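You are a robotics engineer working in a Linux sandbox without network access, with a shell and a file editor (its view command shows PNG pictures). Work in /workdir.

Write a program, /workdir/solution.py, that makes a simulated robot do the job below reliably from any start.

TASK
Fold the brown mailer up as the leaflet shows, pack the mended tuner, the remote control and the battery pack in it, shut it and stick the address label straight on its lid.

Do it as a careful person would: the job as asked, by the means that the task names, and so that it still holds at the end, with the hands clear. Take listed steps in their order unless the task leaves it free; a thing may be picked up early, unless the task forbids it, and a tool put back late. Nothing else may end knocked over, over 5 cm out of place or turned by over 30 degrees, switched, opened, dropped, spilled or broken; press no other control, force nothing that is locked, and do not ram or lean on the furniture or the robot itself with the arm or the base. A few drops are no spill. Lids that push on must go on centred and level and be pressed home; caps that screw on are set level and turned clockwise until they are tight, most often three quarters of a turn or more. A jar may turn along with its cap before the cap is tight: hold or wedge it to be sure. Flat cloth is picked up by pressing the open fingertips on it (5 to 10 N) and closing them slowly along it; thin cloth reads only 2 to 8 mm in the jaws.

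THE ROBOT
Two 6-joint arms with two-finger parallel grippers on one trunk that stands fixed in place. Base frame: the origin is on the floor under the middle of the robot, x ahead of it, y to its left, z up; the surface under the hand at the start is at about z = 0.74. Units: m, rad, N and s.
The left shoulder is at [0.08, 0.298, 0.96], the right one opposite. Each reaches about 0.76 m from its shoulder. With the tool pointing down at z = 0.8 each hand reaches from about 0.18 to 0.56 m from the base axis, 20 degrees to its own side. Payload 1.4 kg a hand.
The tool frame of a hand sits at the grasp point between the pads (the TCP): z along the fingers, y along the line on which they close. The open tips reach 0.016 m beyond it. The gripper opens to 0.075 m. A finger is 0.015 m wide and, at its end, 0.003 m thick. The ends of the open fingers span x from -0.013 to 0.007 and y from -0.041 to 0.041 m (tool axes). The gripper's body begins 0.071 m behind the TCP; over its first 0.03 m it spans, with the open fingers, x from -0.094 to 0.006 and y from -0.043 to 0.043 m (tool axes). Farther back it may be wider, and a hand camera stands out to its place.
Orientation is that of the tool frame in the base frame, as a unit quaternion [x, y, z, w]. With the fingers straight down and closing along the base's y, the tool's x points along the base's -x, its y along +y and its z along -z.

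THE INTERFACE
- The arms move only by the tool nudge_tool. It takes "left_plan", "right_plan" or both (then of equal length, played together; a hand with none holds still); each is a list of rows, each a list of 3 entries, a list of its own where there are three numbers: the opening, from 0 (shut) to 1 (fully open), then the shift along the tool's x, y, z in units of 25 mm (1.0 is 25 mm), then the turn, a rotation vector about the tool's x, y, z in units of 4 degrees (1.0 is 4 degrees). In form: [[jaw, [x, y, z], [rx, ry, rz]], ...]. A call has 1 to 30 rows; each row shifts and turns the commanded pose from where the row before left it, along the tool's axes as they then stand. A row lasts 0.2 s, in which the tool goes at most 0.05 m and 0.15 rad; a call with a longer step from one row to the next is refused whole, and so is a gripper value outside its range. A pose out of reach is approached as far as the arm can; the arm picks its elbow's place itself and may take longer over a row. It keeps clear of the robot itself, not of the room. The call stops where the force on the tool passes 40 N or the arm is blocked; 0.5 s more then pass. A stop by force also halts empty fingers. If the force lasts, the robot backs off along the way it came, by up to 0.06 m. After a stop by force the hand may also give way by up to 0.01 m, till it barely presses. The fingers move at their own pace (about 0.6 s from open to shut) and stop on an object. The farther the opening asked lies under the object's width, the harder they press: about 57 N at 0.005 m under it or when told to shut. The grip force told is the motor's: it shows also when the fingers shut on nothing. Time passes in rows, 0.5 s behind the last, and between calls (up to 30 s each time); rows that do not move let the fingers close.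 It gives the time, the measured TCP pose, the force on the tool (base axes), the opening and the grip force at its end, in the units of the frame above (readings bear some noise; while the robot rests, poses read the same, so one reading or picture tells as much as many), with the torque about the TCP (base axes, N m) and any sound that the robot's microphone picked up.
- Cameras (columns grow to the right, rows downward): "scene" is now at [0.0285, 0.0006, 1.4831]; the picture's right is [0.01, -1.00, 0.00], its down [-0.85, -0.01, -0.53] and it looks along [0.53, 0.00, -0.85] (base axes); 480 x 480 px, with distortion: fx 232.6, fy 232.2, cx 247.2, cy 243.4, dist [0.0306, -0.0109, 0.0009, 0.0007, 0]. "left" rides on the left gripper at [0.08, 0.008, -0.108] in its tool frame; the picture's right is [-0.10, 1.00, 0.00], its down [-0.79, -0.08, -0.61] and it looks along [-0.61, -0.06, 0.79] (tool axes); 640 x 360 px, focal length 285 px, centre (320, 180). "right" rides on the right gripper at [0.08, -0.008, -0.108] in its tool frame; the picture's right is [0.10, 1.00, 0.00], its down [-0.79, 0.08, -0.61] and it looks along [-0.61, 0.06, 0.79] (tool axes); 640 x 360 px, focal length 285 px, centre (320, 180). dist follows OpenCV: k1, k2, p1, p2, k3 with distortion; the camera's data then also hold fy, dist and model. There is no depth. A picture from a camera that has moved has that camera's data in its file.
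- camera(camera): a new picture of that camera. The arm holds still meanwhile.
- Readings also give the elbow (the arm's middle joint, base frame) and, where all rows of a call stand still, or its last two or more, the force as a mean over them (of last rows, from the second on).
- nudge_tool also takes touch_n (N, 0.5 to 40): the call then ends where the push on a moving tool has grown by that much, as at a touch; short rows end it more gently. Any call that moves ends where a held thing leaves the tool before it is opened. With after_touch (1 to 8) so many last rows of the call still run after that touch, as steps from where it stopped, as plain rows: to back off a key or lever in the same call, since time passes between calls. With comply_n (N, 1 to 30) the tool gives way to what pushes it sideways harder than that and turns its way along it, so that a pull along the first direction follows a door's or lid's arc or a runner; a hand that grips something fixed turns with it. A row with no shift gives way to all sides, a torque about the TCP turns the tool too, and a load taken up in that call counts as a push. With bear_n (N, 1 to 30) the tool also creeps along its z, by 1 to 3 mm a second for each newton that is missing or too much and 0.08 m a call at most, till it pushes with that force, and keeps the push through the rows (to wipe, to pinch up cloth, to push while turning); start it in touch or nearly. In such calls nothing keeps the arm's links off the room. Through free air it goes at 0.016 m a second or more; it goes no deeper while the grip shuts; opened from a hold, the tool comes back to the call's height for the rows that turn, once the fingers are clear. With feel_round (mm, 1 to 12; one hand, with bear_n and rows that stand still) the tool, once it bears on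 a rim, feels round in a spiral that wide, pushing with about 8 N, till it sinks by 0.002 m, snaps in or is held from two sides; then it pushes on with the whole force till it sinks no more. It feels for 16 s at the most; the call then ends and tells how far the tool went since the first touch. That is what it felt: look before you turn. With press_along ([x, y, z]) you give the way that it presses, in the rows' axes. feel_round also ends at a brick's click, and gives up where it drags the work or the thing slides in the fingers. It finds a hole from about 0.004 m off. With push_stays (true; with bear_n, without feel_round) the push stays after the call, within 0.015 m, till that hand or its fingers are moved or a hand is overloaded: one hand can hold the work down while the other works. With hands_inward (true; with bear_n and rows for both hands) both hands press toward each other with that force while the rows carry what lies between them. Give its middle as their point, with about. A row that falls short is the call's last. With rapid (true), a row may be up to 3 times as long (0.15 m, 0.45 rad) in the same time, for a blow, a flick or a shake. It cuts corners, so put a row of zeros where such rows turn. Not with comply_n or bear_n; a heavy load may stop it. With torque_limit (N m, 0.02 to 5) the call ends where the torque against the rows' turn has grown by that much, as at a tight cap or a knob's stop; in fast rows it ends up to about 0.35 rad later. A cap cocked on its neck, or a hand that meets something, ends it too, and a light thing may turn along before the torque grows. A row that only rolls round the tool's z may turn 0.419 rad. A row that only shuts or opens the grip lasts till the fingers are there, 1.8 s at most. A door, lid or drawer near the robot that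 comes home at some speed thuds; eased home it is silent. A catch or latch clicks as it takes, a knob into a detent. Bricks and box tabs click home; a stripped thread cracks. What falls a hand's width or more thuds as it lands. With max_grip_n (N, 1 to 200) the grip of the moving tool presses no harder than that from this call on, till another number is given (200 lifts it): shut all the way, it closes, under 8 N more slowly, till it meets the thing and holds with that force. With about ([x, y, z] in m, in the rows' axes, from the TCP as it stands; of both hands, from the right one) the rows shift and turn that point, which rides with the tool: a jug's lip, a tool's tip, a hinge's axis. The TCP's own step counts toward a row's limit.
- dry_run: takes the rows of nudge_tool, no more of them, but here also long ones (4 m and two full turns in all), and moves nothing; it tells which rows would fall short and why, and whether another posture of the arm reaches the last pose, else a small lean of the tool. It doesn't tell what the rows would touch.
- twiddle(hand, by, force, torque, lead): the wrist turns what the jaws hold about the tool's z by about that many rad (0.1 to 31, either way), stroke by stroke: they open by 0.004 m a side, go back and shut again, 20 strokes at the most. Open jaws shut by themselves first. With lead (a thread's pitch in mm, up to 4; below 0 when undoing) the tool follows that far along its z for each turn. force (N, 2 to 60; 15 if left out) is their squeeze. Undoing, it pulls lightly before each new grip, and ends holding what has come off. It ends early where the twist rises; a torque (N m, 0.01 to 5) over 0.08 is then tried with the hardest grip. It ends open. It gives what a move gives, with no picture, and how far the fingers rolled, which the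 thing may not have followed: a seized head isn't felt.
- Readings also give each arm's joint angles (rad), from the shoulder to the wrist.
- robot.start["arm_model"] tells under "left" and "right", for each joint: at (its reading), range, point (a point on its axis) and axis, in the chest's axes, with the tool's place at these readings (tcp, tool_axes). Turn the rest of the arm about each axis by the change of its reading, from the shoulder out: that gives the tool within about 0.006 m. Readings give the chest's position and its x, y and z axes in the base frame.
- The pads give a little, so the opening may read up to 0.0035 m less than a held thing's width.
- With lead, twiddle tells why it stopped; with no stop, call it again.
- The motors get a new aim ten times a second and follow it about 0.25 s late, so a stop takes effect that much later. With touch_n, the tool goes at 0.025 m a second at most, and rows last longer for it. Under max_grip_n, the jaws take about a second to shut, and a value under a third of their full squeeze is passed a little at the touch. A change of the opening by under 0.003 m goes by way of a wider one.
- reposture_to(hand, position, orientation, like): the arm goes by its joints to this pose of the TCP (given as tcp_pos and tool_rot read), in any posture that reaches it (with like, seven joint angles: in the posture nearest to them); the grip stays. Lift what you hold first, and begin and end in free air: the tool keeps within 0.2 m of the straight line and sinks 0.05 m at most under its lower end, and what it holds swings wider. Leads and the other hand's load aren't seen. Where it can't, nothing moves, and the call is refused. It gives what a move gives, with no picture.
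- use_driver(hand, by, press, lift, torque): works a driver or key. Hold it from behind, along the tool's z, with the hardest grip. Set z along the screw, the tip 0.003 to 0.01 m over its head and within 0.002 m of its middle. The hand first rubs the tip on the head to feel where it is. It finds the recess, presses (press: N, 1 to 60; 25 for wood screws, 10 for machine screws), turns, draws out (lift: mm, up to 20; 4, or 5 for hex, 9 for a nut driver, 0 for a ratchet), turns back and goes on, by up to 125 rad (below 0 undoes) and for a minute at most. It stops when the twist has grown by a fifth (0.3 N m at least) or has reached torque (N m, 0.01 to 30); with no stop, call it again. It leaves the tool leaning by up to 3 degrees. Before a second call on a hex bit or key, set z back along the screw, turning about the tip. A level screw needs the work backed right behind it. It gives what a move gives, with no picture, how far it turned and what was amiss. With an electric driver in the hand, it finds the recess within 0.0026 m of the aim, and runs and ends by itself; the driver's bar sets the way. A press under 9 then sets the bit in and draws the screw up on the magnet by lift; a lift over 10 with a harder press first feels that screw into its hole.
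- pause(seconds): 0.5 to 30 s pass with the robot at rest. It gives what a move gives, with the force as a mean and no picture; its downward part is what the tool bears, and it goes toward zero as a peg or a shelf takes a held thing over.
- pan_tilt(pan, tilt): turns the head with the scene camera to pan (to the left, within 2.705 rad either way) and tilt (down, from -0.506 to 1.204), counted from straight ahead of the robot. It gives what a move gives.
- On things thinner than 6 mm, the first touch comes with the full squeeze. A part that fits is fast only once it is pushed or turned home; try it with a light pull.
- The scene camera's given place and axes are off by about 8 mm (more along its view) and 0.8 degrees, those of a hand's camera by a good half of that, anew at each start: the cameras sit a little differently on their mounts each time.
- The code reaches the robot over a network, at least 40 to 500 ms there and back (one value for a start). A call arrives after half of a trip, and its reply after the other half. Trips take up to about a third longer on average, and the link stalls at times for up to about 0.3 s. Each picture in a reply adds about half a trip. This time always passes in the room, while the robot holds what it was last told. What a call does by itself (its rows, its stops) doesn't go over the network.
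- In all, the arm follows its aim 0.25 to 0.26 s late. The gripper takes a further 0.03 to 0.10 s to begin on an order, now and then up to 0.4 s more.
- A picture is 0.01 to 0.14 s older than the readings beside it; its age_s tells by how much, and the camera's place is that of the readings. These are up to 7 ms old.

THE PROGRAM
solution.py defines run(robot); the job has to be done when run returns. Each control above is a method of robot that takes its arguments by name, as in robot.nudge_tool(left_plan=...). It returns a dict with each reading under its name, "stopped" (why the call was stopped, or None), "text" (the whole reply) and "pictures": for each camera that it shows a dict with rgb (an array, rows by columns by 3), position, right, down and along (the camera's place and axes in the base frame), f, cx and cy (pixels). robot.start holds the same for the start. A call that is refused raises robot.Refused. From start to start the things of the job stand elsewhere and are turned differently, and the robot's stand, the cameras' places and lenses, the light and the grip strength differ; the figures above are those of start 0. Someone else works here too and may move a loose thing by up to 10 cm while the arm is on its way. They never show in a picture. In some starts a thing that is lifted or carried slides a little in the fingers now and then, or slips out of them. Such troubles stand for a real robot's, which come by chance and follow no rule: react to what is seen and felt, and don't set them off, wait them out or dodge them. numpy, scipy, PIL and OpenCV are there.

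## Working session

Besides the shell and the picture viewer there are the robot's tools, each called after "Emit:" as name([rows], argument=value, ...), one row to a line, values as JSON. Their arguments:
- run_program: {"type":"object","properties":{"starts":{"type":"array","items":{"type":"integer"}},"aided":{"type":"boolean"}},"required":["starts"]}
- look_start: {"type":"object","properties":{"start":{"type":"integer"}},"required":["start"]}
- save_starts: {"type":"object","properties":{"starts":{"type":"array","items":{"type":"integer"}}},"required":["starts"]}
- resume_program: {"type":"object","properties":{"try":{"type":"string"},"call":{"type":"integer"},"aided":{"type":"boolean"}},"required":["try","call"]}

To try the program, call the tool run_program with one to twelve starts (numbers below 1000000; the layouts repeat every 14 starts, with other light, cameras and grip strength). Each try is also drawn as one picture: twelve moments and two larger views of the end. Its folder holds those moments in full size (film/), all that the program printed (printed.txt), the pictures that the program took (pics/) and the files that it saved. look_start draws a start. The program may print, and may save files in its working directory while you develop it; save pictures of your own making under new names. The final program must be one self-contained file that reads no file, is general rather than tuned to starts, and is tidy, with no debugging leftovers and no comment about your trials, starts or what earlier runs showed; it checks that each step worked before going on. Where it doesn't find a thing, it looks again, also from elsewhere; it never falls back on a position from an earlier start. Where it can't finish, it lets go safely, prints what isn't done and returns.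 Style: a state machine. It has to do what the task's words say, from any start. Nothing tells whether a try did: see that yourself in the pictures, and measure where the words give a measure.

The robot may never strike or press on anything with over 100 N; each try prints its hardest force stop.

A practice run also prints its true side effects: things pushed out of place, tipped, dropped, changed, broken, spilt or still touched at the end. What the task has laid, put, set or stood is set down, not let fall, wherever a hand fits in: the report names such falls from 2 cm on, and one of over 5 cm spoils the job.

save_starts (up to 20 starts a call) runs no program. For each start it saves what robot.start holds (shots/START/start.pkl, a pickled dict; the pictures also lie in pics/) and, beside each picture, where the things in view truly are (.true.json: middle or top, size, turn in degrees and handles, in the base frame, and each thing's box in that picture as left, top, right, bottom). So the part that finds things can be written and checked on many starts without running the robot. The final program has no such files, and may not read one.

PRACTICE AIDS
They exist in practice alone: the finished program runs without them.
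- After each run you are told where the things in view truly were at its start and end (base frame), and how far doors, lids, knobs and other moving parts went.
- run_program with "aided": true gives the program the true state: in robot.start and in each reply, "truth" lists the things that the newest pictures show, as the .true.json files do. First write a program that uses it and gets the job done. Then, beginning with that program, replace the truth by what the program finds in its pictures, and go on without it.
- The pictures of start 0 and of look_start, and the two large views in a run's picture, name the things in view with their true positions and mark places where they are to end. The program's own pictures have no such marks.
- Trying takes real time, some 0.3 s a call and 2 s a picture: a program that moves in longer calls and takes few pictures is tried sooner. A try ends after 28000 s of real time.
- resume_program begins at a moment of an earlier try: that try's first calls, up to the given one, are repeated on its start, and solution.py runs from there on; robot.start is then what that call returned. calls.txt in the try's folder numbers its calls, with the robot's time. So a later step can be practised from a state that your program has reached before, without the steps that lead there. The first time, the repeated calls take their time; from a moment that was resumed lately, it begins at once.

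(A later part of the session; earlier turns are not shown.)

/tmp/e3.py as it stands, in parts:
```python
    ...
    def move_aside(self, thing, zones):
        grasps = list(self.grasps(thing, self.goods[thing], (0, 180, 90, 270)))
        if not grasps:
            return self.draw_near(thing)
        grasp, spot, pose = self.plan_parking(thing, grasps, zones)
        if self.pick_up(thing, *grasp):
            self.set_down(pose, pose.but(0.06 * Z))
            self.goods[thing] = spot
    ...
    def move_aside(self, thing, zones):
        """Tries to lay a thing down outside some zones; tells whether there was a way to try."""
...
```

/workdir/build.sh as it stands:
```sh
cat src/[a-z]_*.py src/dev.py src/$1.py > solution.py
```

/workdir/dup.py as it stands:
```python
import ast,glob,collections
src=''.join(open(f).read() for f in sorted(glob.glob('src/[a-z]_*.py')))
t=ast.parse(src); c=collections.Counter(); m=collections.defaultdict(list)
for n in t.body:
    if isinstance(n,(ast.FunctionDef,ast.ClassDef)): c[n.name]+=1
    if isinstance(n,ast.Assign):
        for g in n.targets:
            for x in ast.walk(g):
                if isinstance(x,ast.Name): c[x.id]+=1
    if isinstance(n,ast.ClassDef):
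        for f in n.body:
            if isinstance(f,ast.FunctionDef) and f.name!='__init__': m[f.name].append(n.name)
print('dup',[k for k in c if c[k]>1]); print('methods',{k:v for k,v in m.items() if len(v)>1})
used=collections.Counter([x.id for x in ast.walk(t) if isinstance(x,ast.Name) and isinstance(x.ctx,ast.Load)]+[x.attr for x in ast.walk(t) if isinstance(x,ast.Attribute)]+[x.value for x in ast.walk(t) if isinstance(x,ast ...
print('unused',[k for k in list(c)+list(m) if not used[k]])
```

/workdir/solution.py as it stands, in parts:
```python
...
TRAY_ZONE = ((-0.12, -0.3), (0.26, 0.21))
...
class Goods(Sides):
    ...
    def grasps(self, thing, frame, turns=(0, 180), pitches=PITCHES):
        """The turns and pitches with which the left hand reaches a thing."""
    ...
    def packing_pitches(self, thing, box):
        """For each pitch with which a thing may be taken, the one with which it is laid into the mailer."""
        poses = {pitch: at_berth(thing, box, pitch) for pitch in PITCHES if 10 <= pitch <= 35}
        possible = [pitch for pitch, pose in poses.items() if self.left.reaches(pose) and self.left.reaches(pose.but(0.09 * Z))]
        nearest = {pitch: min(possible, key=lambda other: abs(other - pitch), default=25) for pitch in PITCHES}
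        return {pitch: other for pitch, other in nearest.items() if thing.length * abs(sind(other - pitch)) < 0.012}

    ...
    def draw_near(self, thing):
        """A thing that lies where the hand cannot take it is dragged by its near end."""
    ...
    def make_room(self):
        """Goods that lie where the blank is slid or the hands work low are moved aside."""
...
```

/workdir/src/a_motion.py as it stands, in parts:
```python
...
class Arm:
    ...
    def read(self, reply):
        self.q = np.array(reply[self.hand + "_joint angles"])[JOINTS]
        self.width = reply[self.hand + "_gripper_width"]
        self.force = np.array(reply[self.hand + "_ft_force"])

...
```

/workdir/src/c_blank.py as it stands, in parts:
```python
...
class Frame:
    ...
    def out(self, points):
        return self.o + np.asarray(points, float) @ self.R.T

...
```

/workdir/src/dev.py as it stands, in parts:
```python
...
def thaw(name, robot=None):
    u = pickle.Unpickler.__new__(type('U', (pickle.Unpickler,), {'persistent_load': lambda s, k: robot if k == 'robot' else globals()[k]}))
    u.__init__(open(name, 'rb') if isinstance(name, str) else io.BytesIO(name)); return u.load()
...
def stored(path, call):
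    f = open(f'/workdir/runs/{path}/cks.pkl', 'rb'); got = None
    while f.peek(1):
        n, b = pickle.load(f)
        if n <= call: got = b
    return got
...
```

```bash
cat /tmp/bash_jobs.1000/21f71caed618/stdout | cut -c1-150
```

```text
== 0 time 1852 calls 677 :10 {} ['the mended tuner is not packed', 'the battery pack is not packed', 'the remote control is not packed', 'the lid 
PLAN battery pack [0.6  0.39] 1 (180, 20) -> [0.5 0.4] 13 1s
== 1 time 818 calls 344 46 {} []
PLAN remote control [0.44 0.33] -10 (0, 20) -> [0.5  0.34] 5 1s
PLAN mended tuner [0.29 0.26] -13 (0, 10) -> [0.35 0.34] 8 1s
PLAN battery pack [0.66 0.24] -71 (270, 40) -> [0.61 0.37] 27 2s
== 2 time 1852 calls 666 :53 {} ['the battery pack is not packed', 'the remote control is not packed', 'the lid is not shut', 'the address label i
PLAN remote control [0.35 0.25] 68 (0, 20) -> [0.44 0.28] -3 1s
== 3 time 856 calls 354 34 {} []
PLAN remote control [0.37 0.26] 0 (0, 45) -> [0.69 0.53] 20 6s
PLAN mended tuner [0.55 0.15] 28 (0, 35) -> [0.67 0.44] 13 0s
PLAN battery pack [0.28 0.14] 37 (90, 40) -> [0.67 0.33] 48 6s
PLAN remote control [0.69 0.53] 20 (0, 45) -> [0.65 0.28] -2 0s
== 4 time 802 calls 333 05 {} []
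PLAN fails remote control [0.311 0.248 0.74 ] -5.0 6s
PLAN mended tuner [0.51 0.19] -37 (0, 40) -> [0.67 0.54] 21 0s
PLAN fails remote control [0.311 0.248 0.74 ] -5.0 1s
PLAN battery pack [0.65 0.28] -44 (180, 35) -> [0.65 0.42] 11 0s
PLAN fails remote control [0.311 0.248 0.74 ] -5.0 0s
== 5 time 816 calls 343 39 {} []
PLAN remote control [0.34 0.34] 2 (0, 20) -> [0.4  0.36] -10 1s
PLAN mended tuner [0.55 0.34] -13 (0, 20) -> [0.55 0.35] 6 1s
PLAN battery pack [0.69 0.31] -26 (0, 40) -> [0.64 0.38] 8 1s
== 6 time 844 calls 350 21 {} []
PLAN remote control [0.34 0.38] 22 (0, 20) -> [0.5  0.48] 22 2s
PLAN mended tuner [0.49 0.35] -19 (0, 20) -> [0.56 0.4 ] 11 2s
PLAN battery pack [0.64 0.27] 52 (90, 30) -> [0.44 0.55] 33 2s
== 7 time 1858 calls 657 :22 {} ['the remote control is not packed', 'the lid is not shut', 'the address label is not stuck straight on the lid']
PLAN fails remote control [0.224 0.223 0.74 ] -1.0 4s
PLAN mended tuner [0.46 0.18] 24 (0, 30) -> [0.62 0.5 ] 20 1s
PLAN fails remote control [0.224 0.223 0.74 ] -1.0 0s
PLAN battery pack [0.56 0.22] 47 (0, 30) -> [0.66 0.33] 3 1s
PLAN fails remote control [0.224 0.223 0.74 ] -1.0 0s
PLAN fails remote control [0.224 0.223 0.74 ] -1.0 4s
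PLAN fails remote control [0.224 0.223 0.74 ] -1.0 4s
PLAN fails remote control [0.224 0.223 0.74 ] -1.0 4s
PLAN fails remote control [0.224 0.223 0.74 ] -1.0 4s
PLAN fails remote control [0.224 0.223 0.74 ] -1.0 4s
PLAN fails remote control [0.224 0.223 0.74 ] -1.0 4s
PLAN fails remote control [0.224 0.223 0.74 ] -1.0 4s
PLAN fails remote control [0.224 0.223 0.74 ] -1.0 4s
PLAN fails remote control [0.224 0.223 0.74 ] -1.0 4s
PLAN fails remote control [0.224 0.223 0.74 ] -1.0 4s
PLAN fails remote control [0.224 0.223 0.74 ] -1.0 4s
PLAN fails remote control [0.224 0.223 0.74 ] -1.0 4s
PLAN fails remote control [0.224 0.223 0.74 ] -1.0 4s
PLAN fails remote control [0.224 0.223 0.74 ] -1.0 3s
PLAN fails remote control [0.224 0.223 0.74 ] -1.0 3s
PLAN fails remote control [0.224 0.223 0.74 ] -1.0 3s
PLAN fails remote control [0.224 0.223 0.74 ] -1.0 3s
PLAN fails remote control [0.224 0.223 0.74 ] -1.0 3s
PLAN fails remote control [0.224 0.223 0.74 ] -1.0 3s
PLAN fails remote control [0.224 0.223 0.74 ] -1.0 3s
PLAN fails remote control [0.224 0.223 0.74 ] -1.0 3s
PLAN fails remote control [0.224 0.223 0.74 ] -1.0 4s
PLAN fails remote control [0.224 0.223 0.74 ] -1.0 3s
PLAN fails remote control [0.224 0.223 0.74 ] -1.0 3s
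PLAN fails remote control [0.224 0.223 0.74 ] -1.0 4s
PLAN fails remote control [0.224 0.223 0.74 ] -1.0 4s
PLAN fails remote control [0.224 0.223 0.74 ] -1.0 4s
PLAN fails remote control [0.224 0.223 0.74 ] -1.0 4s
PLAN fails remote control [0.224 0.223 0.74 ] -1.0 4s
PLAN fails remote control [0.224 0.223 0.74 ] -1.0 4s
PLAN fails remote control [0.224 0.223 0.74 ] -1.0 4s
PLAN fails remote control [0.224 0.223 0.74 ] -1.0 4s
PLAN fails remote control [0.224 0.223 0.74 ] -1.0 4s
PLAN fails remote control [0.224 0.223 0.74 ] -1.0 4s
PLAN fails remote control [0.224 0.223 0.74 ] -1.0 4s
PLAN fails remote control [0.224 0.223 0.74 ] -1.0 4s
PLAN fails remote control [0.224 0.223 0.74 ] -1.0 3s
PLAN fails remote control [0.224 0.223 0.74 ] -1.0 3s
PLAN fails remote control [0.224 0.223 0.74 ] -1.0 3s
PLAN fails remote control [0.224 0.223 0.74 ] -1.0 3s
PLAN fails remote control [0.224 0.223 0.74 ] -1.0 3s
PLAN fails remote control [0.224 0.223 0.74 ] -1.0 3s
PLAN fails remote control [0.224 0.223 0.74 ] -1.0 3s
PLAN fails remote control [0.224 0.223 0.74 ] -1.0 3s
PLAN fails remote control [0.224 0.223 0.74 ] -1.0 3s
PLAN fails remote control [0.224 0.223 0.74 ] -1.0 3s
PLAN fails remote control [0.224 0.223 0.74 ] -1.0 3s
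PLAN fails remote control [0.224 0.223 0.74 ] -1.0 4s
PLAN fails remote control [0.224 0.223 0.74 ] -1.0 4s
PLAN fails remote control [0.224 0.223 0.74 ] -1.0 3s
PLAN fails remote control [0.224 0.223 0.74 ] -1.0 3s
PLAN fails remote control [0.224 0.223 0.74 ] -1.0 3s
PLAN fails remote control [0.224 0.223 0.74 ] -1.0 3s
PLAN fails remote control [0.224 0.223 0.74 ] -1.0 3s
PLAN fails remote control [0.224 0.223 0.74 ] -1.0 3s
PLAN fails remote control [0.224 0.223 0.74 ] -1.0 3s
== 8 time 1863 calls 673 :55 {} ['the remote control is not packed', 'the lid is not shut', 'the address label is not stuck straight on the lid']
PLAN fails remote control [0.244 0.238 0.74 ] 18.0 2s
PLAN mended tuner [0.44 0.24] 4 (180, 35) -> [0.64 0.54] 22 0s
PLAN fails remote control [0.244 0.238 0.74 ] 18.0 0s
PLAN battery pack [0.5  0.15] -64 (180, 20) -> [0.59 0.43] 14 0s
PLAN fails remote control [0.244 0.238 0.74 ] 18.0 0s
PLAN fails remote control [0.244 0.238 0.74 ] 18.0 3s
PLAN fails remote control [0.244 0.238 0.74 ] 18.0 3s
PLAN fails remote control [0.244 0.238 0.74 ] 18.0 3s
PLAN fails remote control [0.244 0.238 0.74 ] 18.0 3s
PLAN fails remote control [0.244 0.238 0.74 ] 18.0 4s
PLAN fails remote control [0.244 0.238 0.74 ] 18.0 5s
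PLAN fails remote control [0.244 0.238 0.74 ] 18.0 4s
PLAN fails remote control [0.244 0.238 0.74 ] 18.0 3s
PLAN fails remote control [0.244 0.238 0.74 ] 18.0 3s
PLAN fails remote control [0.244 0.238 0.74 ] 18.0 4s
PLAN fails remote control [0.244 0.238 0.74 ] 18.0 4s
PLAN fails remote control [0.244 0.238 0.74 ] 18.0 3s
PLAN fails remote control [0.244 0.238 0.74 ] 18.0 3s
PLAN fails remote control [0.244 0.238 0.74 ] 18.0 3s
PLAN fails remote control [0.244 0.238 0.74 ] 18.0 3s
PLAN fails remote control [0.244 0.238 0.74 ] 18.0 4s
PLAN fails remote control [0.244 0.238 0.74 ] 18.0 3s
PLAN fails remote control [0.244 0.238 0.74 ] 18.0 4s
PLAN fails remote control [0.244 0.238 0.74 ] 18.0 5s
PLAN fails remote control [0.244 0.238 0.74 ] 18.0 5s
PLAN fails remote control [0.244 0.238 0.74 ] 18.0 4s
PLAN fails remote control [0.244 0.238 0.74 ] 18.0 4s
PLAN fails remote control [0.244 0.238 0.74 ] 18.0 4s
PLAN fails remote control [0.244 0.238 0.74 ] 18.0 4s
PLAN fails remote control [0.244 0.238 0.74 ] 18.0 4s
PLAN fails remote control [0.244 0.238 0.74 ] 18.0 5s
PLAN fails remote control [0.244 0.238 0.74 ] 18.0 5s
PLAN fails remote control [0.244 0.238 0.74 ] 18.0 4s
PLAN fails remote control [0.244 0.238 0.74 ] 18.0 4s
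PLAN fails remote control [0.244 0.238 0.74 ] 18.0 4s
PLAN fails remote control [0.244 0.238 0.74 ] 18.0 4s
PLAN fails remote control [0.244 0.238 0.74 ] 18.0 5s
PLAN fails remote control [0.244 0.238 0.74 ] 18.0 5s
PLAN fails remote control [0.244 0.238 0.74 ] 18.0 5s
PLAN fails remote control [0.244 0.238 0.74 ] 18.0 5s
PLAN fails remote control [0.244 0.238 0.74 ] 18.0 5s
PLAN fails remote control [0.244 0.238 0.74 ] 18.0 5s
PLAN fails remote control [0.244 0.238 0.74 ] 18.0 4s
PLAN fails remote control [0.244 0.238 0.74 ] 18.0 3s
PLAN fails remote control [0.244 0.238 0.74 ] 18.0 3s
PLAN fails remote control [0.244 0.238 0.74 ] 18.0 4s
PLAN fails remote control [0.244 0.238 0.74 ] 18.0 3s
PLAN fails remote control [0.244 0.238 0.74 ] 18.0 4s
PLAN fails remote control [0.244 0.238 0.74 ] 18.0 4s
PLAN fails remote control [0.244 0.238 0.74 ] 18.0 4s
PLAN fails remote control [0.244 0.238 0.74 ] 18.0 3s
PLAN fails remote control [0.244 0.238 0.74 ] 18.0 4s
PLAN fails remote control [0.244 0.238 0.74 ] 18.0 4s
PLAN fails remote control [0.244 0.238 0.74 ] 18.0 4s
PLAN fails remote control [0.244 0.238 0.74 ] 18.0 3s
PLAN fails remote control [0.244 0.238 0.74 ] 18.0 3s
PLAN fails remote control [0.244 0.238 0.74 ] 18.0 3s
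PLAN fails remote control [0.244 0.238 0.74 ] 18.0 4s
PLAN fails remote control [0.244 0.238 0.74 ] 18.0 4s
PLAN fails remote control [0.244 0.238 0.74 ] 18.0 3s
PLAN fails remote control [0.244 0.238 0.74 ] 18.0 4s
PLAN fails remote control [0.244 0.238 0.74 ] 18.0 5s
PLAN fails remote control [0.244 0.238 0.74 ] 18.0 5s
== 9 time 779 calls 324 21 {} []
PLAN mended tuner [0.64 0.32] -2 (0, 25) -> [0.5  0.45] 19 1s
== 10 time 818 calls 343 55 {} []
PLAN remote control [0.31 0.33] -31 (180, 20) -> [0.61 0.38] 8 1s
PLAN mended tuner [0.51 0.3 ] -34 (0, 20) -> [0.48 0.37] 9 1s
PLAN battery pack [0.63 0.28] -26 (0, 25) -> [0.39 0.37] 12 1s
== 11 time 1859 calls 666 :54 {} ['the battery pack is not packed', 'the remote control is not packed', 'the lid is not shut', 'the address label i
PLAN mended tuner [0.55 0.23] 5 (0, 20) -> [0.51 0.28] -3 1s
== 12 time 755 calls 313 23 {} []
== 13 time 775 calls 323 31 {} []
PLAN fails remote control [0.3   0.352 0.74 ] 4.0 5s
PLAN mended tuner [0.51 0.33] 35 (0, 35) -> [0.67 0.44] 13 1s
PLAN fails remote control [0.3   0.352 0.74 ] 4.0 1s
PLAN fails battery pack [0.236 0.275 0.74 ] -7.0 31s
```

```bash
cd /workdir; for r in 106_start74 105_start63 106_start77 106_start64 105_start69 106_start73 105_start59 106_start81 106_start76; do echo "== $r L$((${r##*start}%14))"; grep -h '^PLAN [a-z]\|shove+3' runs/$r/log.txt | cut -c1-100; done; for n in 1 3 5 9 12; do grep -h 'close_up\|push_lid\|square_back' /tmp/m$n.txt; done
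```

```text
== 106_start74 L4
PLAN remote control [0.31 0.25] -5 (0, 20) -> [0.5  0.31] 1 1s
PLAN mended tuner [0.51 0.2 ] -35 (0, 20) -> [0.35 0.31] 2 1s
PLAN battery pack [0.66 0.28] -45 (0, 30) -> [0.61 0.31] 1 1s
== 105_start63 L7
PLAN remote control [0.23 0.23] -2 (0, -20) -> [0.47 0.29] -1 1s
PLAN mended tuner [0.46 0.18] 25 (0, 20) -> [0.62 0.32] 2 1s
PLAN battery pack [0.57 0.23] 48 (0, 20) -> [0.6  0.42] 13 1s
== 106_start77 L7
PLAN remote control [0.23 0.22] -2 (0, -20) -> [0.47 0.29] -1 1s
PLAN mended tuner [0.46 0.18] 25 (0, 20) -> [0.62 0.32] 2 1s
PLAN battery pack [0.57 0.23] 50 (0, 20) -> [0.59 0.44] 15 1s
== 106_start64 L8
PLAN fails remote control [0.2474 0.2377 0.74  ] 19.0 3s
PLAN mended tuner [0.44 0.24] 4 (0, 20) -> [0.6  0.29] -1 1s
PLAN fails remote control [0.2474 0.2377 0.74  ] 19.0 3s
PLAN battery pack [0.5  0.15] -60 (0, 20) -> [0.59 0.43] 14 1s
PLAN fails remote control [0.2474 0.2377 0.74  ] 19.0 2s
PLAN remote control [0.23 0.24] 24 (0, -20) -> [0.38 0.27] -5 1s
== 105_start69 L13
PLAN mended tuner [0.51 0.33] 35 (0, 20) -> [0.51 0.37] 9 1s
PLAN battery pack [0.24 0.28] -5 (90, 20) -> [0.5  0.33] 4 1s
== 106_start73 L3
PLAN mended tuner [0.55 0.15] 30 (0, 20) -> [0.51 0.27] -4 1s
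PLAN battery pack [0.28 0.14] 38 (0, 15) -> [0.61 0.27] -3 1s
== 105_start59 L3
PLAN mended tuner [0.55 0.15] 30 (0, 20) -> [0.52 0.26] -5 1s
PLAN battery pack [0.28 0.14] 35 (270, 30) -> [0.62 0.28] -22 8s
== 106_start81 L11
PLAN mended tuner [0.54 0.23] 5 (0, 20) -> [0.5 0.3] 0 1s
PLAN battery pack [0.71 0.19] -45 (0, 45) -> [0.6  0.28] -2 1s
== 106_start76 L6
PLAN remote control [0.33 0.38] 22 (0, 20) -> [0.5  0.41] 14 2s
PLAN battery pack [0.64 0.27] 50 (270, 25) -> [0.5  0.51] 26 2s
#438 shove+3: (424,18)y45  | le(-2,1,-4)F(-7,5,2)
#107 square_back_wall+16 <- miss left 3 [-12  67  43  82  22 -77]
#108 square_back_wall+17 <- miss left 13 [ -13   56   65   82   21 -111]
#86 square_back_wall+17 <- miss left 11 [ -12   56   64   82   21 -110]
```

```bash
cd /workdir; cat > pl.py <<'E'
"""pl.py RUNDIR.. : replays the planning of make_room and pack from the surveyed state"""
from lib import *
import lib,re
lib.print=lambda *a:None
for run in sys.argv[1:]:
    c=int(re.search(r'## make_room call (\d+)',open(f'runs/{run}/log.txt').read())[1]); j,tr,_=thaw(stored(run,c)); out=[]
    def pick_up(t,turn,pitch): out.append(f'{t.name[:3]}({j.goods[t].o[0]:.2f},{j.goods[t].o[1]:.2f})p{pitch}'); return True
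    j.pick_up=pick_up; j.set_down=lambda pose,*a:out.append('>(%.2f,%.2f) '%tuple(pose.p[:2]))
    for _ in range(8):
        if j.make_room()!='make_room': break
    out.append('| '); j.box=j.packing_place
    for t in list(j.goods):
        for k in range(4):
            g=next(j.grasps(t,j.goods[t],pitches=list(j.packing_pitches(t,j.box))),None)
            if g: out.append(f'{t.name[:3]}:p{g[1]} '); break
            if not j.move_aside(t,[(j.box,TRAY_ZONE)]):
                def shove(pose,by): out.append(f'{t.name[:3]}:DRAG{np.degrees(np.arccos(-pose.R[2,2])):.0f} '); j.goods[t]=Frame(j.goods[t].o+0.9*by,j.goods[t].yaw)
                j.shove=shove; j.seek_again=lambda t:None
                try: j.draw_near(t)
                except Failed as e: out.append(str(e))
        del j.goods[t]
    sys.stdout.write(f"{run} L{int(run.split('start')[1])%14} {''.join(out)}\n"); sys.stdout.flush()
E
(python3 pl.py 106_start70 106_start71 106_start72 106_start73 106_start74 106_start75 106_start76 & python3 pl.py 106_start77 106_start64 105_start65 105_start66 106_start81 106_start68 105_start69; wait) 2>&1 | grep -v '^PLAN' | sort -k2.2n
```

```text
       ~~~~~~~~~~~^^
       ~~~~~~~~~~~^^
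    if j.make_room()!='make_room': break
    if j.make_room()!='make_room': break
  File "/workdir/pl.py", line 10, in <module>
  File "/workdir/pl.py", line 10, in <module>
  File "src", line 1808, in make_room
  File "src", line 1808, in make_room
AttributeError: 'Job' object has no attribute 'flat_place'
AttributeError: 'Job' object has no attribute 'flat_place'
Traceback (most recent call last):
Traceback (most recent call last):
```

```bash
cd /workdir; sed -i 's/thaw(stored(run,c))/thaw(stored(run,c+1))/' pl.py; (python3 pl.py 106_start70 106_start71 106_start72 106_start73 106_start74 106_start75 106_start76 & python3 pl.py 106_start77 106_start64 105_start65 105_start66 106_start81 106_start68 105_start69; wait) 2>&1 | grep -v '^PLAN' | sort -k2.3n
```

```text
106_start70 L0 bat(0.59,0.40)p20>(0.50,0.41) | men:DRAG40 men:p40 bat:p20 rem:p20 
106_start71 L1 rem(0.44,0.33)p20>(0.61,0.34) men(0.29,0.27)p10>(0.46,0.34) bat(0.66,0.24)p30>(0.36,0.34) | men:p20 bat:p20 rem:p20 
106_start72 L2 rem(0.35,0.25)p20>(0.47,0.30) | men:p20 bat:DRAG40 bat:p30 rem:p20 
106_start73 L3 men(0.55,0.15)p20>(0.51,0.27) bat(0.28,0.14)p15>(0.60,0.27) | men:p20 bat:p20 rem:p20 
106_start74 L4 rem(0.31,0.25)p20>(0.50,0.31) men(0.51,0.20)p20>(0.35,0.31) bat(0.66,0.28)p35>(0.62,0.36) | men:p20 bat:p20 rem:p20 
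106_start75 L5 rem(0.34,0.35)p40>(0.69,0.40) men(0.54,0.34)p20>(0.42,0.37) bat(0.69,0.31)p40>(0.52,0.32) | men:p20 bat:p20 rem:p40 
106_start76 L6 rem(0.33,0.38)p20>(0.50,0.41) bat(0.64,0.27)p30>(0.50,0.51) | men:DRAG50 men(0.70,0.43)p45>(0.57,0.32) men:p20 bat:p20 rem:p20 
106_start77 L7 rem(0.23,0.23)p-20>(0.46,0.29) men(0.46,0.18)p20>(0.62,0.32) bat(0.57,0.23)p20>(0.59,0.44) | men:p20 bat:p20 rem:p20 
106_start64 L8 men(0.44,0.24)p20>(0.60,0.29) bat(0.50,0.15)p20>(0.59,0.43) | men:p20 bat:p20 rem(0.25,0.24)p-10>(0.36,0.26) rem:p20 
105_start65 L9 men(0.64,0.32)p25>(0.50,0.43) | men:p20 bat:p20 rem:p20 
105_start66 L10 rem(0.31,0.33)p20>(0.60,0.38) men(0.51,0.30)p20>(0.32,0.36) bat(0.63,0.28)p25>(0.50,0.37) | men:p20 bat:p20 rem:p20 
106_start81 L11 men(0.54,0.23)p20>(0.50,0.32) | men:p20 bat:DRAG30 bat:p20 rem:p20 
106_start68 L12 | men:p20 bat:p35 rem:p20 
105_start69 L13 men(0.51,0.33)p25>(0.64,0.37) | men:p25 bat(0.24,0.28)p20>(0.50,0.33) bat:p20 rem:p10 
```

```bash
cd /workdir; bash build.sh exp60; python3 dup.py; cp -r src old/src_107
```

```text
dup []
methods {'toward': ['Pose', 'Frame'], 'at': ['EdgeMap', 'Bench']}
unused ['run']
```

Emit:
run_program(starts=[76,77,75,57,64,84,86,87,88,79,80,83], aided=true)

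```text
start 76: the program ran to its end; ended at 496 s after 305 calls; force stops 0; side effects: none; picture: runs/108_start76/film.png
truly, at the start (base frame, m): brown mailer middle [0.298, 0.048, 0.741], turned -74.0 degrees; mended tuner middle [0.492, 0.353, 0.749], turned -19.0 degrees; brown mailer inside top [0.302, 0.049, 0.743], turned -74.0 degrees; remote control middle [0.335, 0.376, 0.748], turned -68.0 degrees; battery pack middle [0.642, 0.268, 0.748], turned 142.0 degrees; address label middle [0.338, -0.325, 0.815], turned -104.0 degrees; brown mailer front wall middle [0.201, 0.02, 0.741], turned to 0.0 degrees (shut 90.0, open 0.0); brown mailer right front ear middle [0.238, -0.104, 0.741], turned to -0.0 degrees (shut 90.0, open 0.0); brown mailer right outer wall middle [0.337, -0.087, 0.741], turned to -0.0 degrees (shut 90.0, open 0.0); brown mailer right wall top middle [0.348, -0.125, 0.741], turned to 0.0 degrees (shut 90.0, open 0.0); brown mailer left back ear middle [0.357, 0.199, 0.741], turned to 0.0 degrees (shut 90.0, open 0.0); brown mailer back wall middle [0.395, 0.075, 0.741], turned to -0.0 degrees (shut 90.0, open 0.0); brown mailer left wall top middle [0.248, 0.22, 0.741], turned to 0.0 degrees (shut 90.0, open 0.0); brown mailer left outer wall middle [0.259, 0.182, 0.741], turned to 0.0 degrees (shut 90.0, open 0.0); brown mailer left inner wall middle [0.237, 0.258, 0.741], turned to 0.0 degrees (shut 90.0, open 0.0); brown mailer right back ear middle [0.429, -0.049, 0.741], turned to 0.0 degrees (shut 90.0, open 0.0)
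truly, at the end (base frame, m): brown mailer middle [0.338, 0.113, 0.742], turned -92.0 degrees; mended tuner middle [0.465, 0.416, 0.749], turned -4.0 degrees; brown mailer inside top [0.342, 0.113, 0.743], turned -92.0 degrees; remote control middle [0.61, 0.441, 0.748], turned -77.0 degrees; battery pack middle [0.354, 0.413, 0.748], turned 112.0 degrees; address label middle [0.338, -0.325, 0.815], turned -104.0 degrees; label feeder middle [0.37, -0.333, 0.777], turned -104.0 degrees; brown mailer left inner wall middle [0.347, 0.332, 0.742], turned to -0.1 degrees (shut 90.0, open 0.0); brown mailer left wall top middle [0.346, 0.293, 0.742], turned to 0.1 degrees (shut 90.0, open 0.0); brown mailer left front ear middle [0.244, 0.246, 0.742], turned to 0.0 degrees (shut 90.0, open 0.0); brown mailer left outer wall middle [0.344, 0.253, 0.742], turned to -0.0 degrees (shut 90.0, open 0.0); folded grey t-shirt middle [0.408, 0.611, 0.769], turned -89.0 degrees; folded grey t-shirt middle [0.425, 0.616, 0.749], turned -91.0 degrees; brown mailer left back ear middle [0.443, 0.238, 0.742], turned to 0.1 degrees (shut 90.0, open 0.0); green t-shirt middle [0.578, -0.356, 0.763], its own corners (two of the hem, then the upper outer ends) [[0.646, -0.296, 0.746], [0.562, -0.377, 0.742], [0.535, -0.191, 0.741], [0.7, -0.264, 0.742]], the middle of its top edge [0.594, -0.22, 0.748], 21% lying open; brown mailer front wall middle [0.238, 0.118, 0.741], turned to 0.0 degrees (shut 90.0, open 0.0)
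truly, parts that move: brown mailer front wall turns from 90 (shut) to 0 (open) degrees: 0 at the start, 0 to 0 on the way, 0 at the end; brown mailer right front ear turns from 90 (shut) to 0 (open) degrees: -0 at the start, -0 to -0 on the way, 0 at the end; brown mailer right outer wall turns from 90 (shut) to 0 (open) degrees: -0 at the start, -0 to 0.1 on the way, -0 at the end; brown mailer right wall top turns from 90 (shut) to 0 (open) degrees: 0 at the start, 0 to 0.1 on the way, 0.1 at the end; brown mailer left back ear turns from 90 (shut) to 0 (open) degrees: 0 at the start, 0 to 0.1 on the way, 0.1 at the end; brown mailer back wall turns from 90 (shut) to 0 (open) degrees: -0 at the start, -0.1 to -0 on the way, -0 at the end; brown mailer left wall top turns from 90 (shut) to 0 (open) degrees: 0 at the start, 0 to 0.2 on the way, 0.1 at the end; brown mailer left outer wall turns from 90 (shut) to 0 (open) degrees: 0 at the start, 0 to 0 on the way, -0 at the end

start 77: the program ran to its end; ended at 1172 s after 718 calls; force stops 0; side effects: none; picture: runs/108_start77/film.png
truly, at the start (base frame, m): brown mailer middle [0.339, -0.079, 0.741], turned -87.0 degrees; mended tuner middle [0.462, 0.175, 0.749], turned 24.0 degrees; brown mailer inside top [0.343, -0.079, 0.743], turned -87.0 degrees; remote control middle [0.224, 0.223, 0.748], turned -91.0 degrees; battery pack middle [0.563, 0.225, 0.748], turned -43.0 degrees; address label middle [0.284, -0.462, 0.815], turned -100.0 degrees; brown mailer right outer wall middle [0.345, -0.219, 0.741], turned to -0.0 degrees (shut 90.0, open 0.0); brown mailer right wall top middle [0.347, -0.259, 0.741], turned to 0.0 degrees (shut 90.0, open 0.0); brown mailer right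 inner wall middle [0.348, -0.298, 0.741], turned to 0.0 degrees (shut 90.0, open 0.0); brown mailer right front ear middle [0.245, -0.212, 0.741], turned to -0.0 degrees (shut 90.0, open 0.0); brown mailer right back ear middle [0.443, -0.203, 0.741], turned to 0.0 degrees (shut 90.0, open 0.0); folded grey t-shirt middle [0.359, 0.461, 0.769], turned -89.0 degrees; brown mailer front wall middle [0.238, -0.084, 0.741], turned to 0.0 degrees (shut 90.0, open 0.0); brown mailer back wall middle [0.439, -0.075, 0.741], turned to 0.0 degrees (shut 90.0, open 0.0); folded grey t-shirt middle [0.376, 0.466, 0.749], turned -91.0 degrees; brown mailer right lid wing middle [0.544, -0.19, 0.741], turned to 0.0 degrees (shut 90.0, open 0.0)
truly, at the end (base frame, m): address label middle [0.457, -0.085, 0.814], turned -66.0 degrees; label feeder middle [0.317, -0.468, 0.777], turned -100.0 degrees; folded grey t-shirt middle [0.357, 0.463, 0.769], turned -88.0 degrees; folded grey t-shirt middle [0.376, 0.467, 0.749], turned -91.0 degrees; green t-shirt middle [0.528, -0.506, 0.763], its own corners (two of the hem, then the upper outer ends) [[0.596, -0.447, 0.746], [0.512, -0.527, 0.742], [0.485, -0.341, 0.741], [0.65, -0.414, 0.742]], the middle of its top edge [0.544, -0.371, 0.748], 21% lying open; brown mailer right front ear middle [0.457, -0.168, 0.779], turned to 89.8 degrees (shut 90.0, open 0.0); black socket collar middle [0.34, 0.705, 0.753], turned -90.0 degrees; brown mailer right wall top middle [0.493, -0.152, 0.815], turned to 88.2 degrees (shut 90.0, open 0.0); brown mailer right outer wall middle [0.494, -0.155, 0.778], turned to 89.6 degrees (shut 90.0, open 0.0); brown mailer right inner wall middle [0.491, -0.148, 0.779], turned to 91.2 degrees (shut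 90.0, open 0.0); brown mailer right lid wing middle [0.488, -0.138, 0.785], turned to 103.0 degrees (shut 90.0, open 0.0); brown mailer front wall middle [0.39, -0.089, 0.778], turned to 84.4 degrees (shut 90.0, open 0.0); brown mailer tuck flap middle [0.395, -0.086, 0.777], turned to 88.0 degrees (shut 90.0, open 0.0); red socket collar middle [0.34, 0.751, 0.753], turned -90.0 degrees; display block middle [0.457, 0.71, 0.755], turned -90.0 degrees; parts board middle [0.375, 0.755, 0.75], turned -90.0 degrees
truly, parts that move: brown mailer right outer wall turns from 90 (shut) to 0 (open) degrees: -0 at the start, -0.3 to 90.4 on the way, 89.6 at the end; brown mailer right wall top turns from 90 (shut) to 0 (open) degrees: 0 at the start, -0.3 to 91.7 on the way, 88.2 at the end; brown mailer right inner wall turns from 90 (shut) to 0 (open) degrees: 0 at the start, -0.5 to 111.6 on the way, 91.2 at the end; brown mailer right front ear turns from 90 (shut) to 0 (open) degrees: -0 at the start, -0 to 172 on the way, 89.8 at the end; brown mailer right back ear turns from 90 (shut) to 0 (open) degrees: 0 at the start, -5.4 to 169.2 on the way, 89.6 at the end; brown mailer front wall turns from 90 (shut) to 0 (open) degrees: 0 at the start, 0 to 91.5 on the way, 84.4 at the end; brown mailer back wall turns from 90 (shut) to 0 (open) degrees: 0 at the start, 0 to 91.1 on the way, 90.7 at the end; brown mailer right lid wing turns from 90 (shut) to 0 (open) degrees: 0 at the start, -7.9 to 172 on the way, 103 at the end

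start 75: the program ran to its end; ended at 1014 s after 677 calls; force stops 0; side effects: none; picture: runs/108_start75/film.png
truly, at the start (base frame, m): brown mailer middle [0.38, 0.066, 0.742], turned -75.0 degrees; mended tuner middle [0.548, 0.339, 0.749], turned -13.0 degrees; brown mailer inside top [0.384, 0.067, 0.743], turned -75.0 degrees; remote control middle [0.345, 0.345, 0.748], turned -88.0 degrees; battery pack middle [0.688, 0.307, 0.748], turned -116.0 degrees; address label middle [0.344, -0.385, 0.815], turned -93.0 degrees; brown mailer right front ear middle [0.318, -0.085, 0.742], turned to 0.0 degrees (shut 90.0, open 0.0); brown mailer front wall middle [0.283, 0.039, 0.741], turned to 0.0 degrees (shut 90.0, open 0.0); brown mailer right outer wall middle [0.417, -0.07, 0.742], turned to 0.0 degrees (shut 90.0, open 0.0); brown mailer right wall top middle [0.427, -0.108, 0.742], turned to -0.0 degrees (shut 90.0, open 0.0); brown mailer right inner wall middle [0.437, -0.146, 0.742], turned to -0.0 degrees (shut 90.0, open 0.0); brown mailer left front ear middle [0.251, 0.164, 0.741], turned to -0.0 degrees (shut 90.0, open 0.0); brown mailer right back ear middle [0.51, -0.033, 0.742], turned to 0.0 degrees (shut 90.0, open 0.0); brown mailer back wall middle [0.477, 0.092, 0.742], turned to -0.0 degrees (shut 90.0, open 0.0); brown mailer left outer wall middle [0.344, 0.201, 0.742], turned to 0.1 degrees (shut 90.0, open 0.0); folded grey t-shirt middle [0.458, 0.561, 0.769], turned -89.0 degrees
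truly, at the end (base frame, m): address label middle [0.462, -0.08, 0.814], turned -71.0 degrees; label feeder middle [0.377, -0.387, 0.777], turned -93.0 degrees; folded grey t-shirt middle [0.458, 0.561, 0.769], turned -89.0 degrees; folded grey t-shirt middle [0.475, 0.566, 0.749], turned -91.0 degrees; brown mailer right front ear middle [0.459, -0.163, 0.779], turned to 89.5 degrees (shut 90.0, open 0.0); brown mailer right wall top middle [0.495, -0.15, 0.815], turned to 87.0 degrees (shut 90.0, open 0.0); brown mailer right outer wall middle [0.496, -0.153, 0.778], turned to 89.6 degrees (shut 90.0, open 0.0); brown mailer right inner wall middle [0.494, -0.146, 0.779], turned to 92.5 degrees (shut 90.0, open 0.0); brown mailer right lid wing middle [0.491, -0.136, 0.785], turned to 103.0 degrees (shut 90.0, open 0.0); brown mailer front wall middle [0.397, -0.079, 0.778], turned to 84.4 degrees (shut 90.0, open 0.0); green t-shirt middle [0.629, -0.405, 0.762], its own corners (two of the hem, then the upper outer ends) [[0.696, -0.346, 0.746], [0.612, -0.427, 0.742], [0.59, -0.241, 0.741], [0.75, -0.314, 0.741]], the middle of its top edge [0.646, -0.271, 0.748], 21% lying open; brown mailer tuck flap middle [0.403, -0.077, 0.777], turned to 88.2 degrees (shut 90.0, open 0.0)
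truly, parts that move: brown mailer right front ear turns from 90 (shut) to 0 (open) degrees: 0 at the start, 0 to 172 on the way, 89.5 at the end; brown mailer front wall turns from 90 (shut) to 0 (open) degrees: 0 at the start, -0.8 to 92.1 on the way, 84.4 at the end; brown mailer right outer wall turns from 90 (shut) to 0 (open) degrees: 0 at the start, -0.2 to 90.3 on the way, 89.6 at the end; brown mailer right wall top turns from 90 (shut) to 0 (open) degrees: -0 at the start, -0.6 to 90.8 on the way, 87 at the end; brown mailer right inner wall turns from 90 (shut) to 0 (open) degrees: -0 at the start, -0.8 to 111.4 on the way, 92.5 at the end; brown mailer left front ear turns from 90 (shut) to 0 (open) degrees: -0 at the start, -0 to 172 on the way, 89.7 at the end; brown mailer right back ear turns from 90 (shut) to 0 (open) degrees: 0 at the start, -5.1 to 169.9 on the way, 89.6 at the end; brown mailer back wall turns from 90 (shut) to 0 (open) degrees: -0 at the start, -0 to 91.1 on the way, 90.8 at the end

start 57: the program ran to its end; ended at 1480 s after 894 calls; force stops 0; side effects: none; picture: runs/108_start57/film.png
truly, at the start (base frame, m): brown mailer middle [0.36, 0.023, 0.741], turned -110.0 degrees; mended tuner middle [0.29, 0.265, 0.749], turned -13.0 degrees; brown mailer inside top [0.364, 0.022, 0.743], turned -110.0 degrees; remote control middle [0.442, 0.327, 0.748], turned -100.0 degrees; battery pack middle [0.659, 0.235, 0.748], turned 19.0 degrees; address label middle [0.321, -0.304, 0.815], turned -121.0 degrees; brown mailer right front ear middle [0.222, -0.063, 0.741], turned to -0.0 degrees (shut 90.0, open 0.0); brown mailer right outer wall middle [0.312, -0.108, 0.741], turned to 0.0 degrees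 (shut 90.0, open 0.0); brown mailer right wall top middle [0.298, -0.145, 0.741], turned to 0.0 degrees (shut 90.0, open 0.0); brown mailer left front ear middle [0.313, 0.178, 0.741], turned to -0.0 degrees (shut 90.0, open 0.0); brown mailer left inner wall middle [0.437, 0.228, 0.741], turned to 0.0 degrees (shut 90.0, open 0.0); brown mailer left wall top middle [0.423, 0.192, 0.741], turned to 0.0 degrees (shut 90.0, open 0.0); brown mailer right inner wall middle [0.284, -0.182, 0.741], turned to 0.0 degrees (shut 90.0, open 0.0); brown mailer front wall middle [0.267, 0.058, 0.741], turned to 0.0 degrees (shut 90.0, open 0.0); brown mailer left outer wall middle [0.409, 0.154, 0.741], turned to -0.0 degrees (shut 90.0, open 0.0); brown mailer right back ear middle [0.408, -0.132, 0.741], turned to 0.0 degrees (shut 90.0, open 0.0)
truly, at the end (base frame, m): brown mailer middle [0.449, -0.061, 0.741], turned -67.0 degrees; address label middle [0.449, -0.086, 0.814], turned -69.0 degrees; label feeder middle [0.349, -0.321, 0.777], turned -120.0 degrees; folded grey t-shirt middle [0.459, 0.561, 0.769], turned -89.0 degrees; folded grey t-shirt middle [0.476, 0.566, 0.749], turned -91.0 degrees; brown mailer right front ear middle [0.452, -0.168, 0.779], turned to 89.7 degrees (shut 90.0, open 0.0); brown mailer right wall top middle [0.488, -0.154, 0.815], turned to 85.4 degrees (shut 90.0, open 0.0); brown mailer right outer wall middle [0.489, -0.157, 0.778], turned to 89.6 degrees (shut 90.0, open 0.0); brown mailer right inner wall middle [0.486, -0.15, 0.779], turned to 94.1 degrees (shut 90.0, open 0.0); brown mailer right lid wing middle [0.479, -0.131, 0.79], turned to 126.8 degrees (shut 90.0, open 0.0); brown mailer front wall middle [0.387, -0.087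, 0.778], turned to 84.2 degrees (shut 90.0, open 0.0); brown mailer tuck flap middle [0.392, -0.085, 0.777], turned to 88.4 degrees (shut 90.0, open 0.0); green t-shirt middle [0.628, -0.406, 0.763], its own corners (two of the hem, then the upper outer ends) [[0.696, -0.347, 0.746], [0.612, -0.427, 0.742], [0.585, -0.241, 0.741], [0.75, -0.314, 0.742]], the middle of its top edge [0.644, -0.271, 0.748], 21% lying open; brown mailer lid middle [0.45, -0.061, 0.812], turned to 91.1 degrees (shut 90.0, open 0.0)
truly, parts that move: brown mailer right front ear turns from 90 (shut) to 0 (open) degrees: -0 at the start, -0 to 172 on the way, 89.7 at the end; brown mailer right outer wall turns from 90 (shut) to 0 (open) degrees: 0 at the start, -0.3 to 90.9 on the way, 89.6 at the end; brown mailer right wall top turns from 90 (shut) to 0 (open) degrees: 0 at the start, -2.1 to 91.9 on the way, 85.4 at the end; brown mailer left front ear turns from 90 (shut) to 0 (open) degrees: -0 at the start, -0 to 172 on the way, 89.8 at the end; brown mailer left inner wall turns from 90 (shut) to 0 (open) degrees: 0 at the start, -0.4 to 111.2 on the way, 92.6 at the end; brown mailer left wall top turns from 90 (shut) to 0 (open) degrees: 0 at the start, 0 to 99.4 on the way, 86.8 at the end; brown mailer right inner wall turns from 90 (shut) to 0 (open) degrees: 0 at the start, -0.3 to 122.3 on the way, 94.1 at the end; brown mailer front wall turns from 90 (shut) to 0 (open) degrees: 0 at the start, 0 to 92.1 on the way, 84.2 at the end

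start 64: the program ran to its end; ended at 1178 s after 726 calls; force stops 0; side effects: none; picture: runs/108_start64/film.png
truly, at the start (base frame, m): brown mailer middle [0.266, -0.03, 0.741], turned -121.0 degrees; mended tuner middle [0.439, 0.241, 0.749], turned -176.0 degrees; brown mailer inside top [0.269, -0.032, 0.743], turned -121.0 degrees; remote control middle [0.244, 0.238, 0.748], turned -72.0 degrees; battery pack middle [0.496, 0.155, 0.748], turned 26.0 degrees; address label middle [0.265, -0.473, 0.815], turned -90.0 degrees; brown mailer left front ear middle [0.246, 0.132, 0.741], turned to -0.0 degrees (shut 90.0, open 0.0); brown mailer left wall top middle [0.358, 0.125, 0.741], turned to 0.0 degrees (shut 90.0, open 0.0); brown mailer left outer wall middle [0.337, 0.09, 0.741], turned to -0.0 degrees (shut 90.0, open 0.0); brown mailer left inner wall middle [0.378, 0.158, 0.741], turned to 0.0 degrees (shut 90.0, open 0.0); brown mailer right back ear middle [0.285, -0.191, 0.741], turned to 0.0 degrees (shut 90.0, open 0.0); brown mailer back wall middle [0.352, -0.081, 0.741], turned to -0.0 degrees (shut 90.0, open 0.0); brown mailer right outer wall middle [0.194, -0.15, 0.741], turned to -0.0 degrees (shut 90.0, open 0.0); brown mailer right lid wing middle [0.376, -0.235, 0.741], turned to 0.0 degrees (shut 90.0, open 0.0); brown mailer right wall top middle [0.174, -0.184, 0.741], turned to 0.0 degrees (shut 90.0, open 0.0); brown mailer lid middle [0.437, -0.132, 0.741], turned to -0.0 degrees (shut 90.0, open 0.0)
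truly, at the end (base frame, m): address label middle [0.468, -0.085, 0.814], turned -74.0 degrees; label feeder middle [0.298, -0.473, 0.777], turned -90.0 degrees; folded grey t-shirt middle [0.358, 0.461, 0.769], turned -89.0 degrees; folded grey t-shirt middle [0.375, 0.466, 0.749], turned -91.0 degrees; green t-shirt middle [0.528, -0.506, 0.763], its own corners (two of the hem, then the upper outer ends) [[0.596, -0.446, 0.746], [0.512, -0.527, 0.742], [0.485, -0.341, 0.741], [0.65, -0.414, 0.742]], the middle of its top edge [0.544, -0.371, 0.748], 21% lying open; white button middle [0.287, 0.689, 0.755], turned -90.0 degrees; brown mailer right front ear middle [0.451, -0.163, 0.779], turned to 89.8 degrees (shut 90.0, open 0.0); black socket collar middle [0.34, 0.705, 0.753], turned -90.0 degrees; brown mailer right wall top middle [0.488, -0.152, 0.815], turned to 87.6 degrees (shut 90.0, open 0.0); black button middle [0.287, 0.731, 0.755], turned -90.0 degrees; brown mailer right outer wall middle [0.489, -0.155, 0.778], turned to 89.6 degrees (shut 90.0, open 0.0); brown mailer right inner wall middle [0.487, -0.148, 0.779], turned to 91.9 degrees (shut 90.0, open 0.0); brown mailer right lid wing middle [0.486, -0.137, 0.785], turned to 102.9 degrees (shut 90.0, open 0.0); red socket collar middle [0.34, 0.751, 0.753], turned -90.0 degrees; brown mailer front wall middle [0.394, -0.076, 0.778], turned to 84.3 degrees (shut 90.0, open 0.0); display block middle [0.457, 0.71, 0.755], turned -90.0 degrees
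truly, parts that move: brown mailer left front ear turns from 90 (shut) to 0 (open) degrees: -0 at the start, -0 to 172 on the way, 89.7 at the end; brown mailer left wall top turns from 90 (shut) to 0 (open) degrees: 0 at the start, -0.2 to 99 on the way, 88.2 at the end; brown mailer left outer wall turns from 90 (shut) to 0 (open) degrees: -0 at the start, -0.1 to 90.4 on the way, 89.6 at the end; brown mailer left inner wall turns from 90 (shut) to 0 (open) degrees: 0 at the start, -0.4 to 111.5 on the way, 91.2 at the end; brown mailer right back ear turns from 90 (shut) to 0 (open) degrees: 0 at the start, -5.7 to 171.1 on the way, 89.6 at the end; brown mailer back wall turns from 90 (shut) to 0 (open) degrees: -0 at the start, -0 to 91.6 on the way, 90.2 at the end; brown mailer right outer wall turns from 90 (shut) to 0 (open) degrees: -0 at the start, -0.3 to 90.4 on the way, 89.6 at the end; brown mailer right lid wing turns from 90 (shut) to 0 (open) degrees: 0 at the start, -9.2 to 172 on the way, 102.9 at the end

start 84: the program ran to its end; ended at 495 s after 330 calls; force stops 0; side effects: none; picture: runs/108_start84/film.png
truly, at the start (base frame, m): brown mailer middle [0.385, 0.107, 0.741], turned -63.0 degrees; mended tuner middle [0.776, 0.331, 0.749], turned -32.0 degrees; brown mailer inside top [0.389, 0.109, 0.743], turned -63.0 degrees; remote control middle [0.377, 0.381, 0.748], turned -113.0 degrees; battery pack middle [0.595, 0.393, 0.748], turned 91.0 degrees; address label middle [0.394, -0.341, 0.815], turned -92.0 degrees; brown mailer left outer wall middle [0.322, 0.232, 0.741], turned to 0.0 degrees (shut 90.0, open 0.0); brown mailer left wall top middle [0.304, 0.268, 0.741], turned to 0.0 degrees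 (shut 90.0, open 0.0); brown mailer left inner wall middle [0.286, 0.303, 0.741], turned to 0.0 degrees (shut 90.0, open 0.0); brown mailer front wall middle [0.296, 0.062, 0.741], turned to 0.0 degrees (shut 90.0, open 0.0); brown mailer left front ear middle [0.239, 0.177, 0.741], turned to -0.0 degrees (shut 90.0, open 0.0); brown mailer right front ear middle [0.355, -0.052, 0.741], turned to -0.0 degrees (shut 90.0, open 0.0); brown mailer left back ear middle [0.416, 0.267, 0.741], turned to 0.0 degrees (shut 90.0, open 0.0); brown mailer back wall middle [0.475, 0.153, 0.741], turned to -0.0 degrees (shut 90.0, open 0.0); brown mailer right outer wall middle [0.449, -0.018, 0.741], turned to -0.0 degrees (shut 90.0, open 0.0); brown mailer left lid wing middle [0.51, 0.304, 0.741], turned to 0.0 degrees (shut 90.0, open 0.0)
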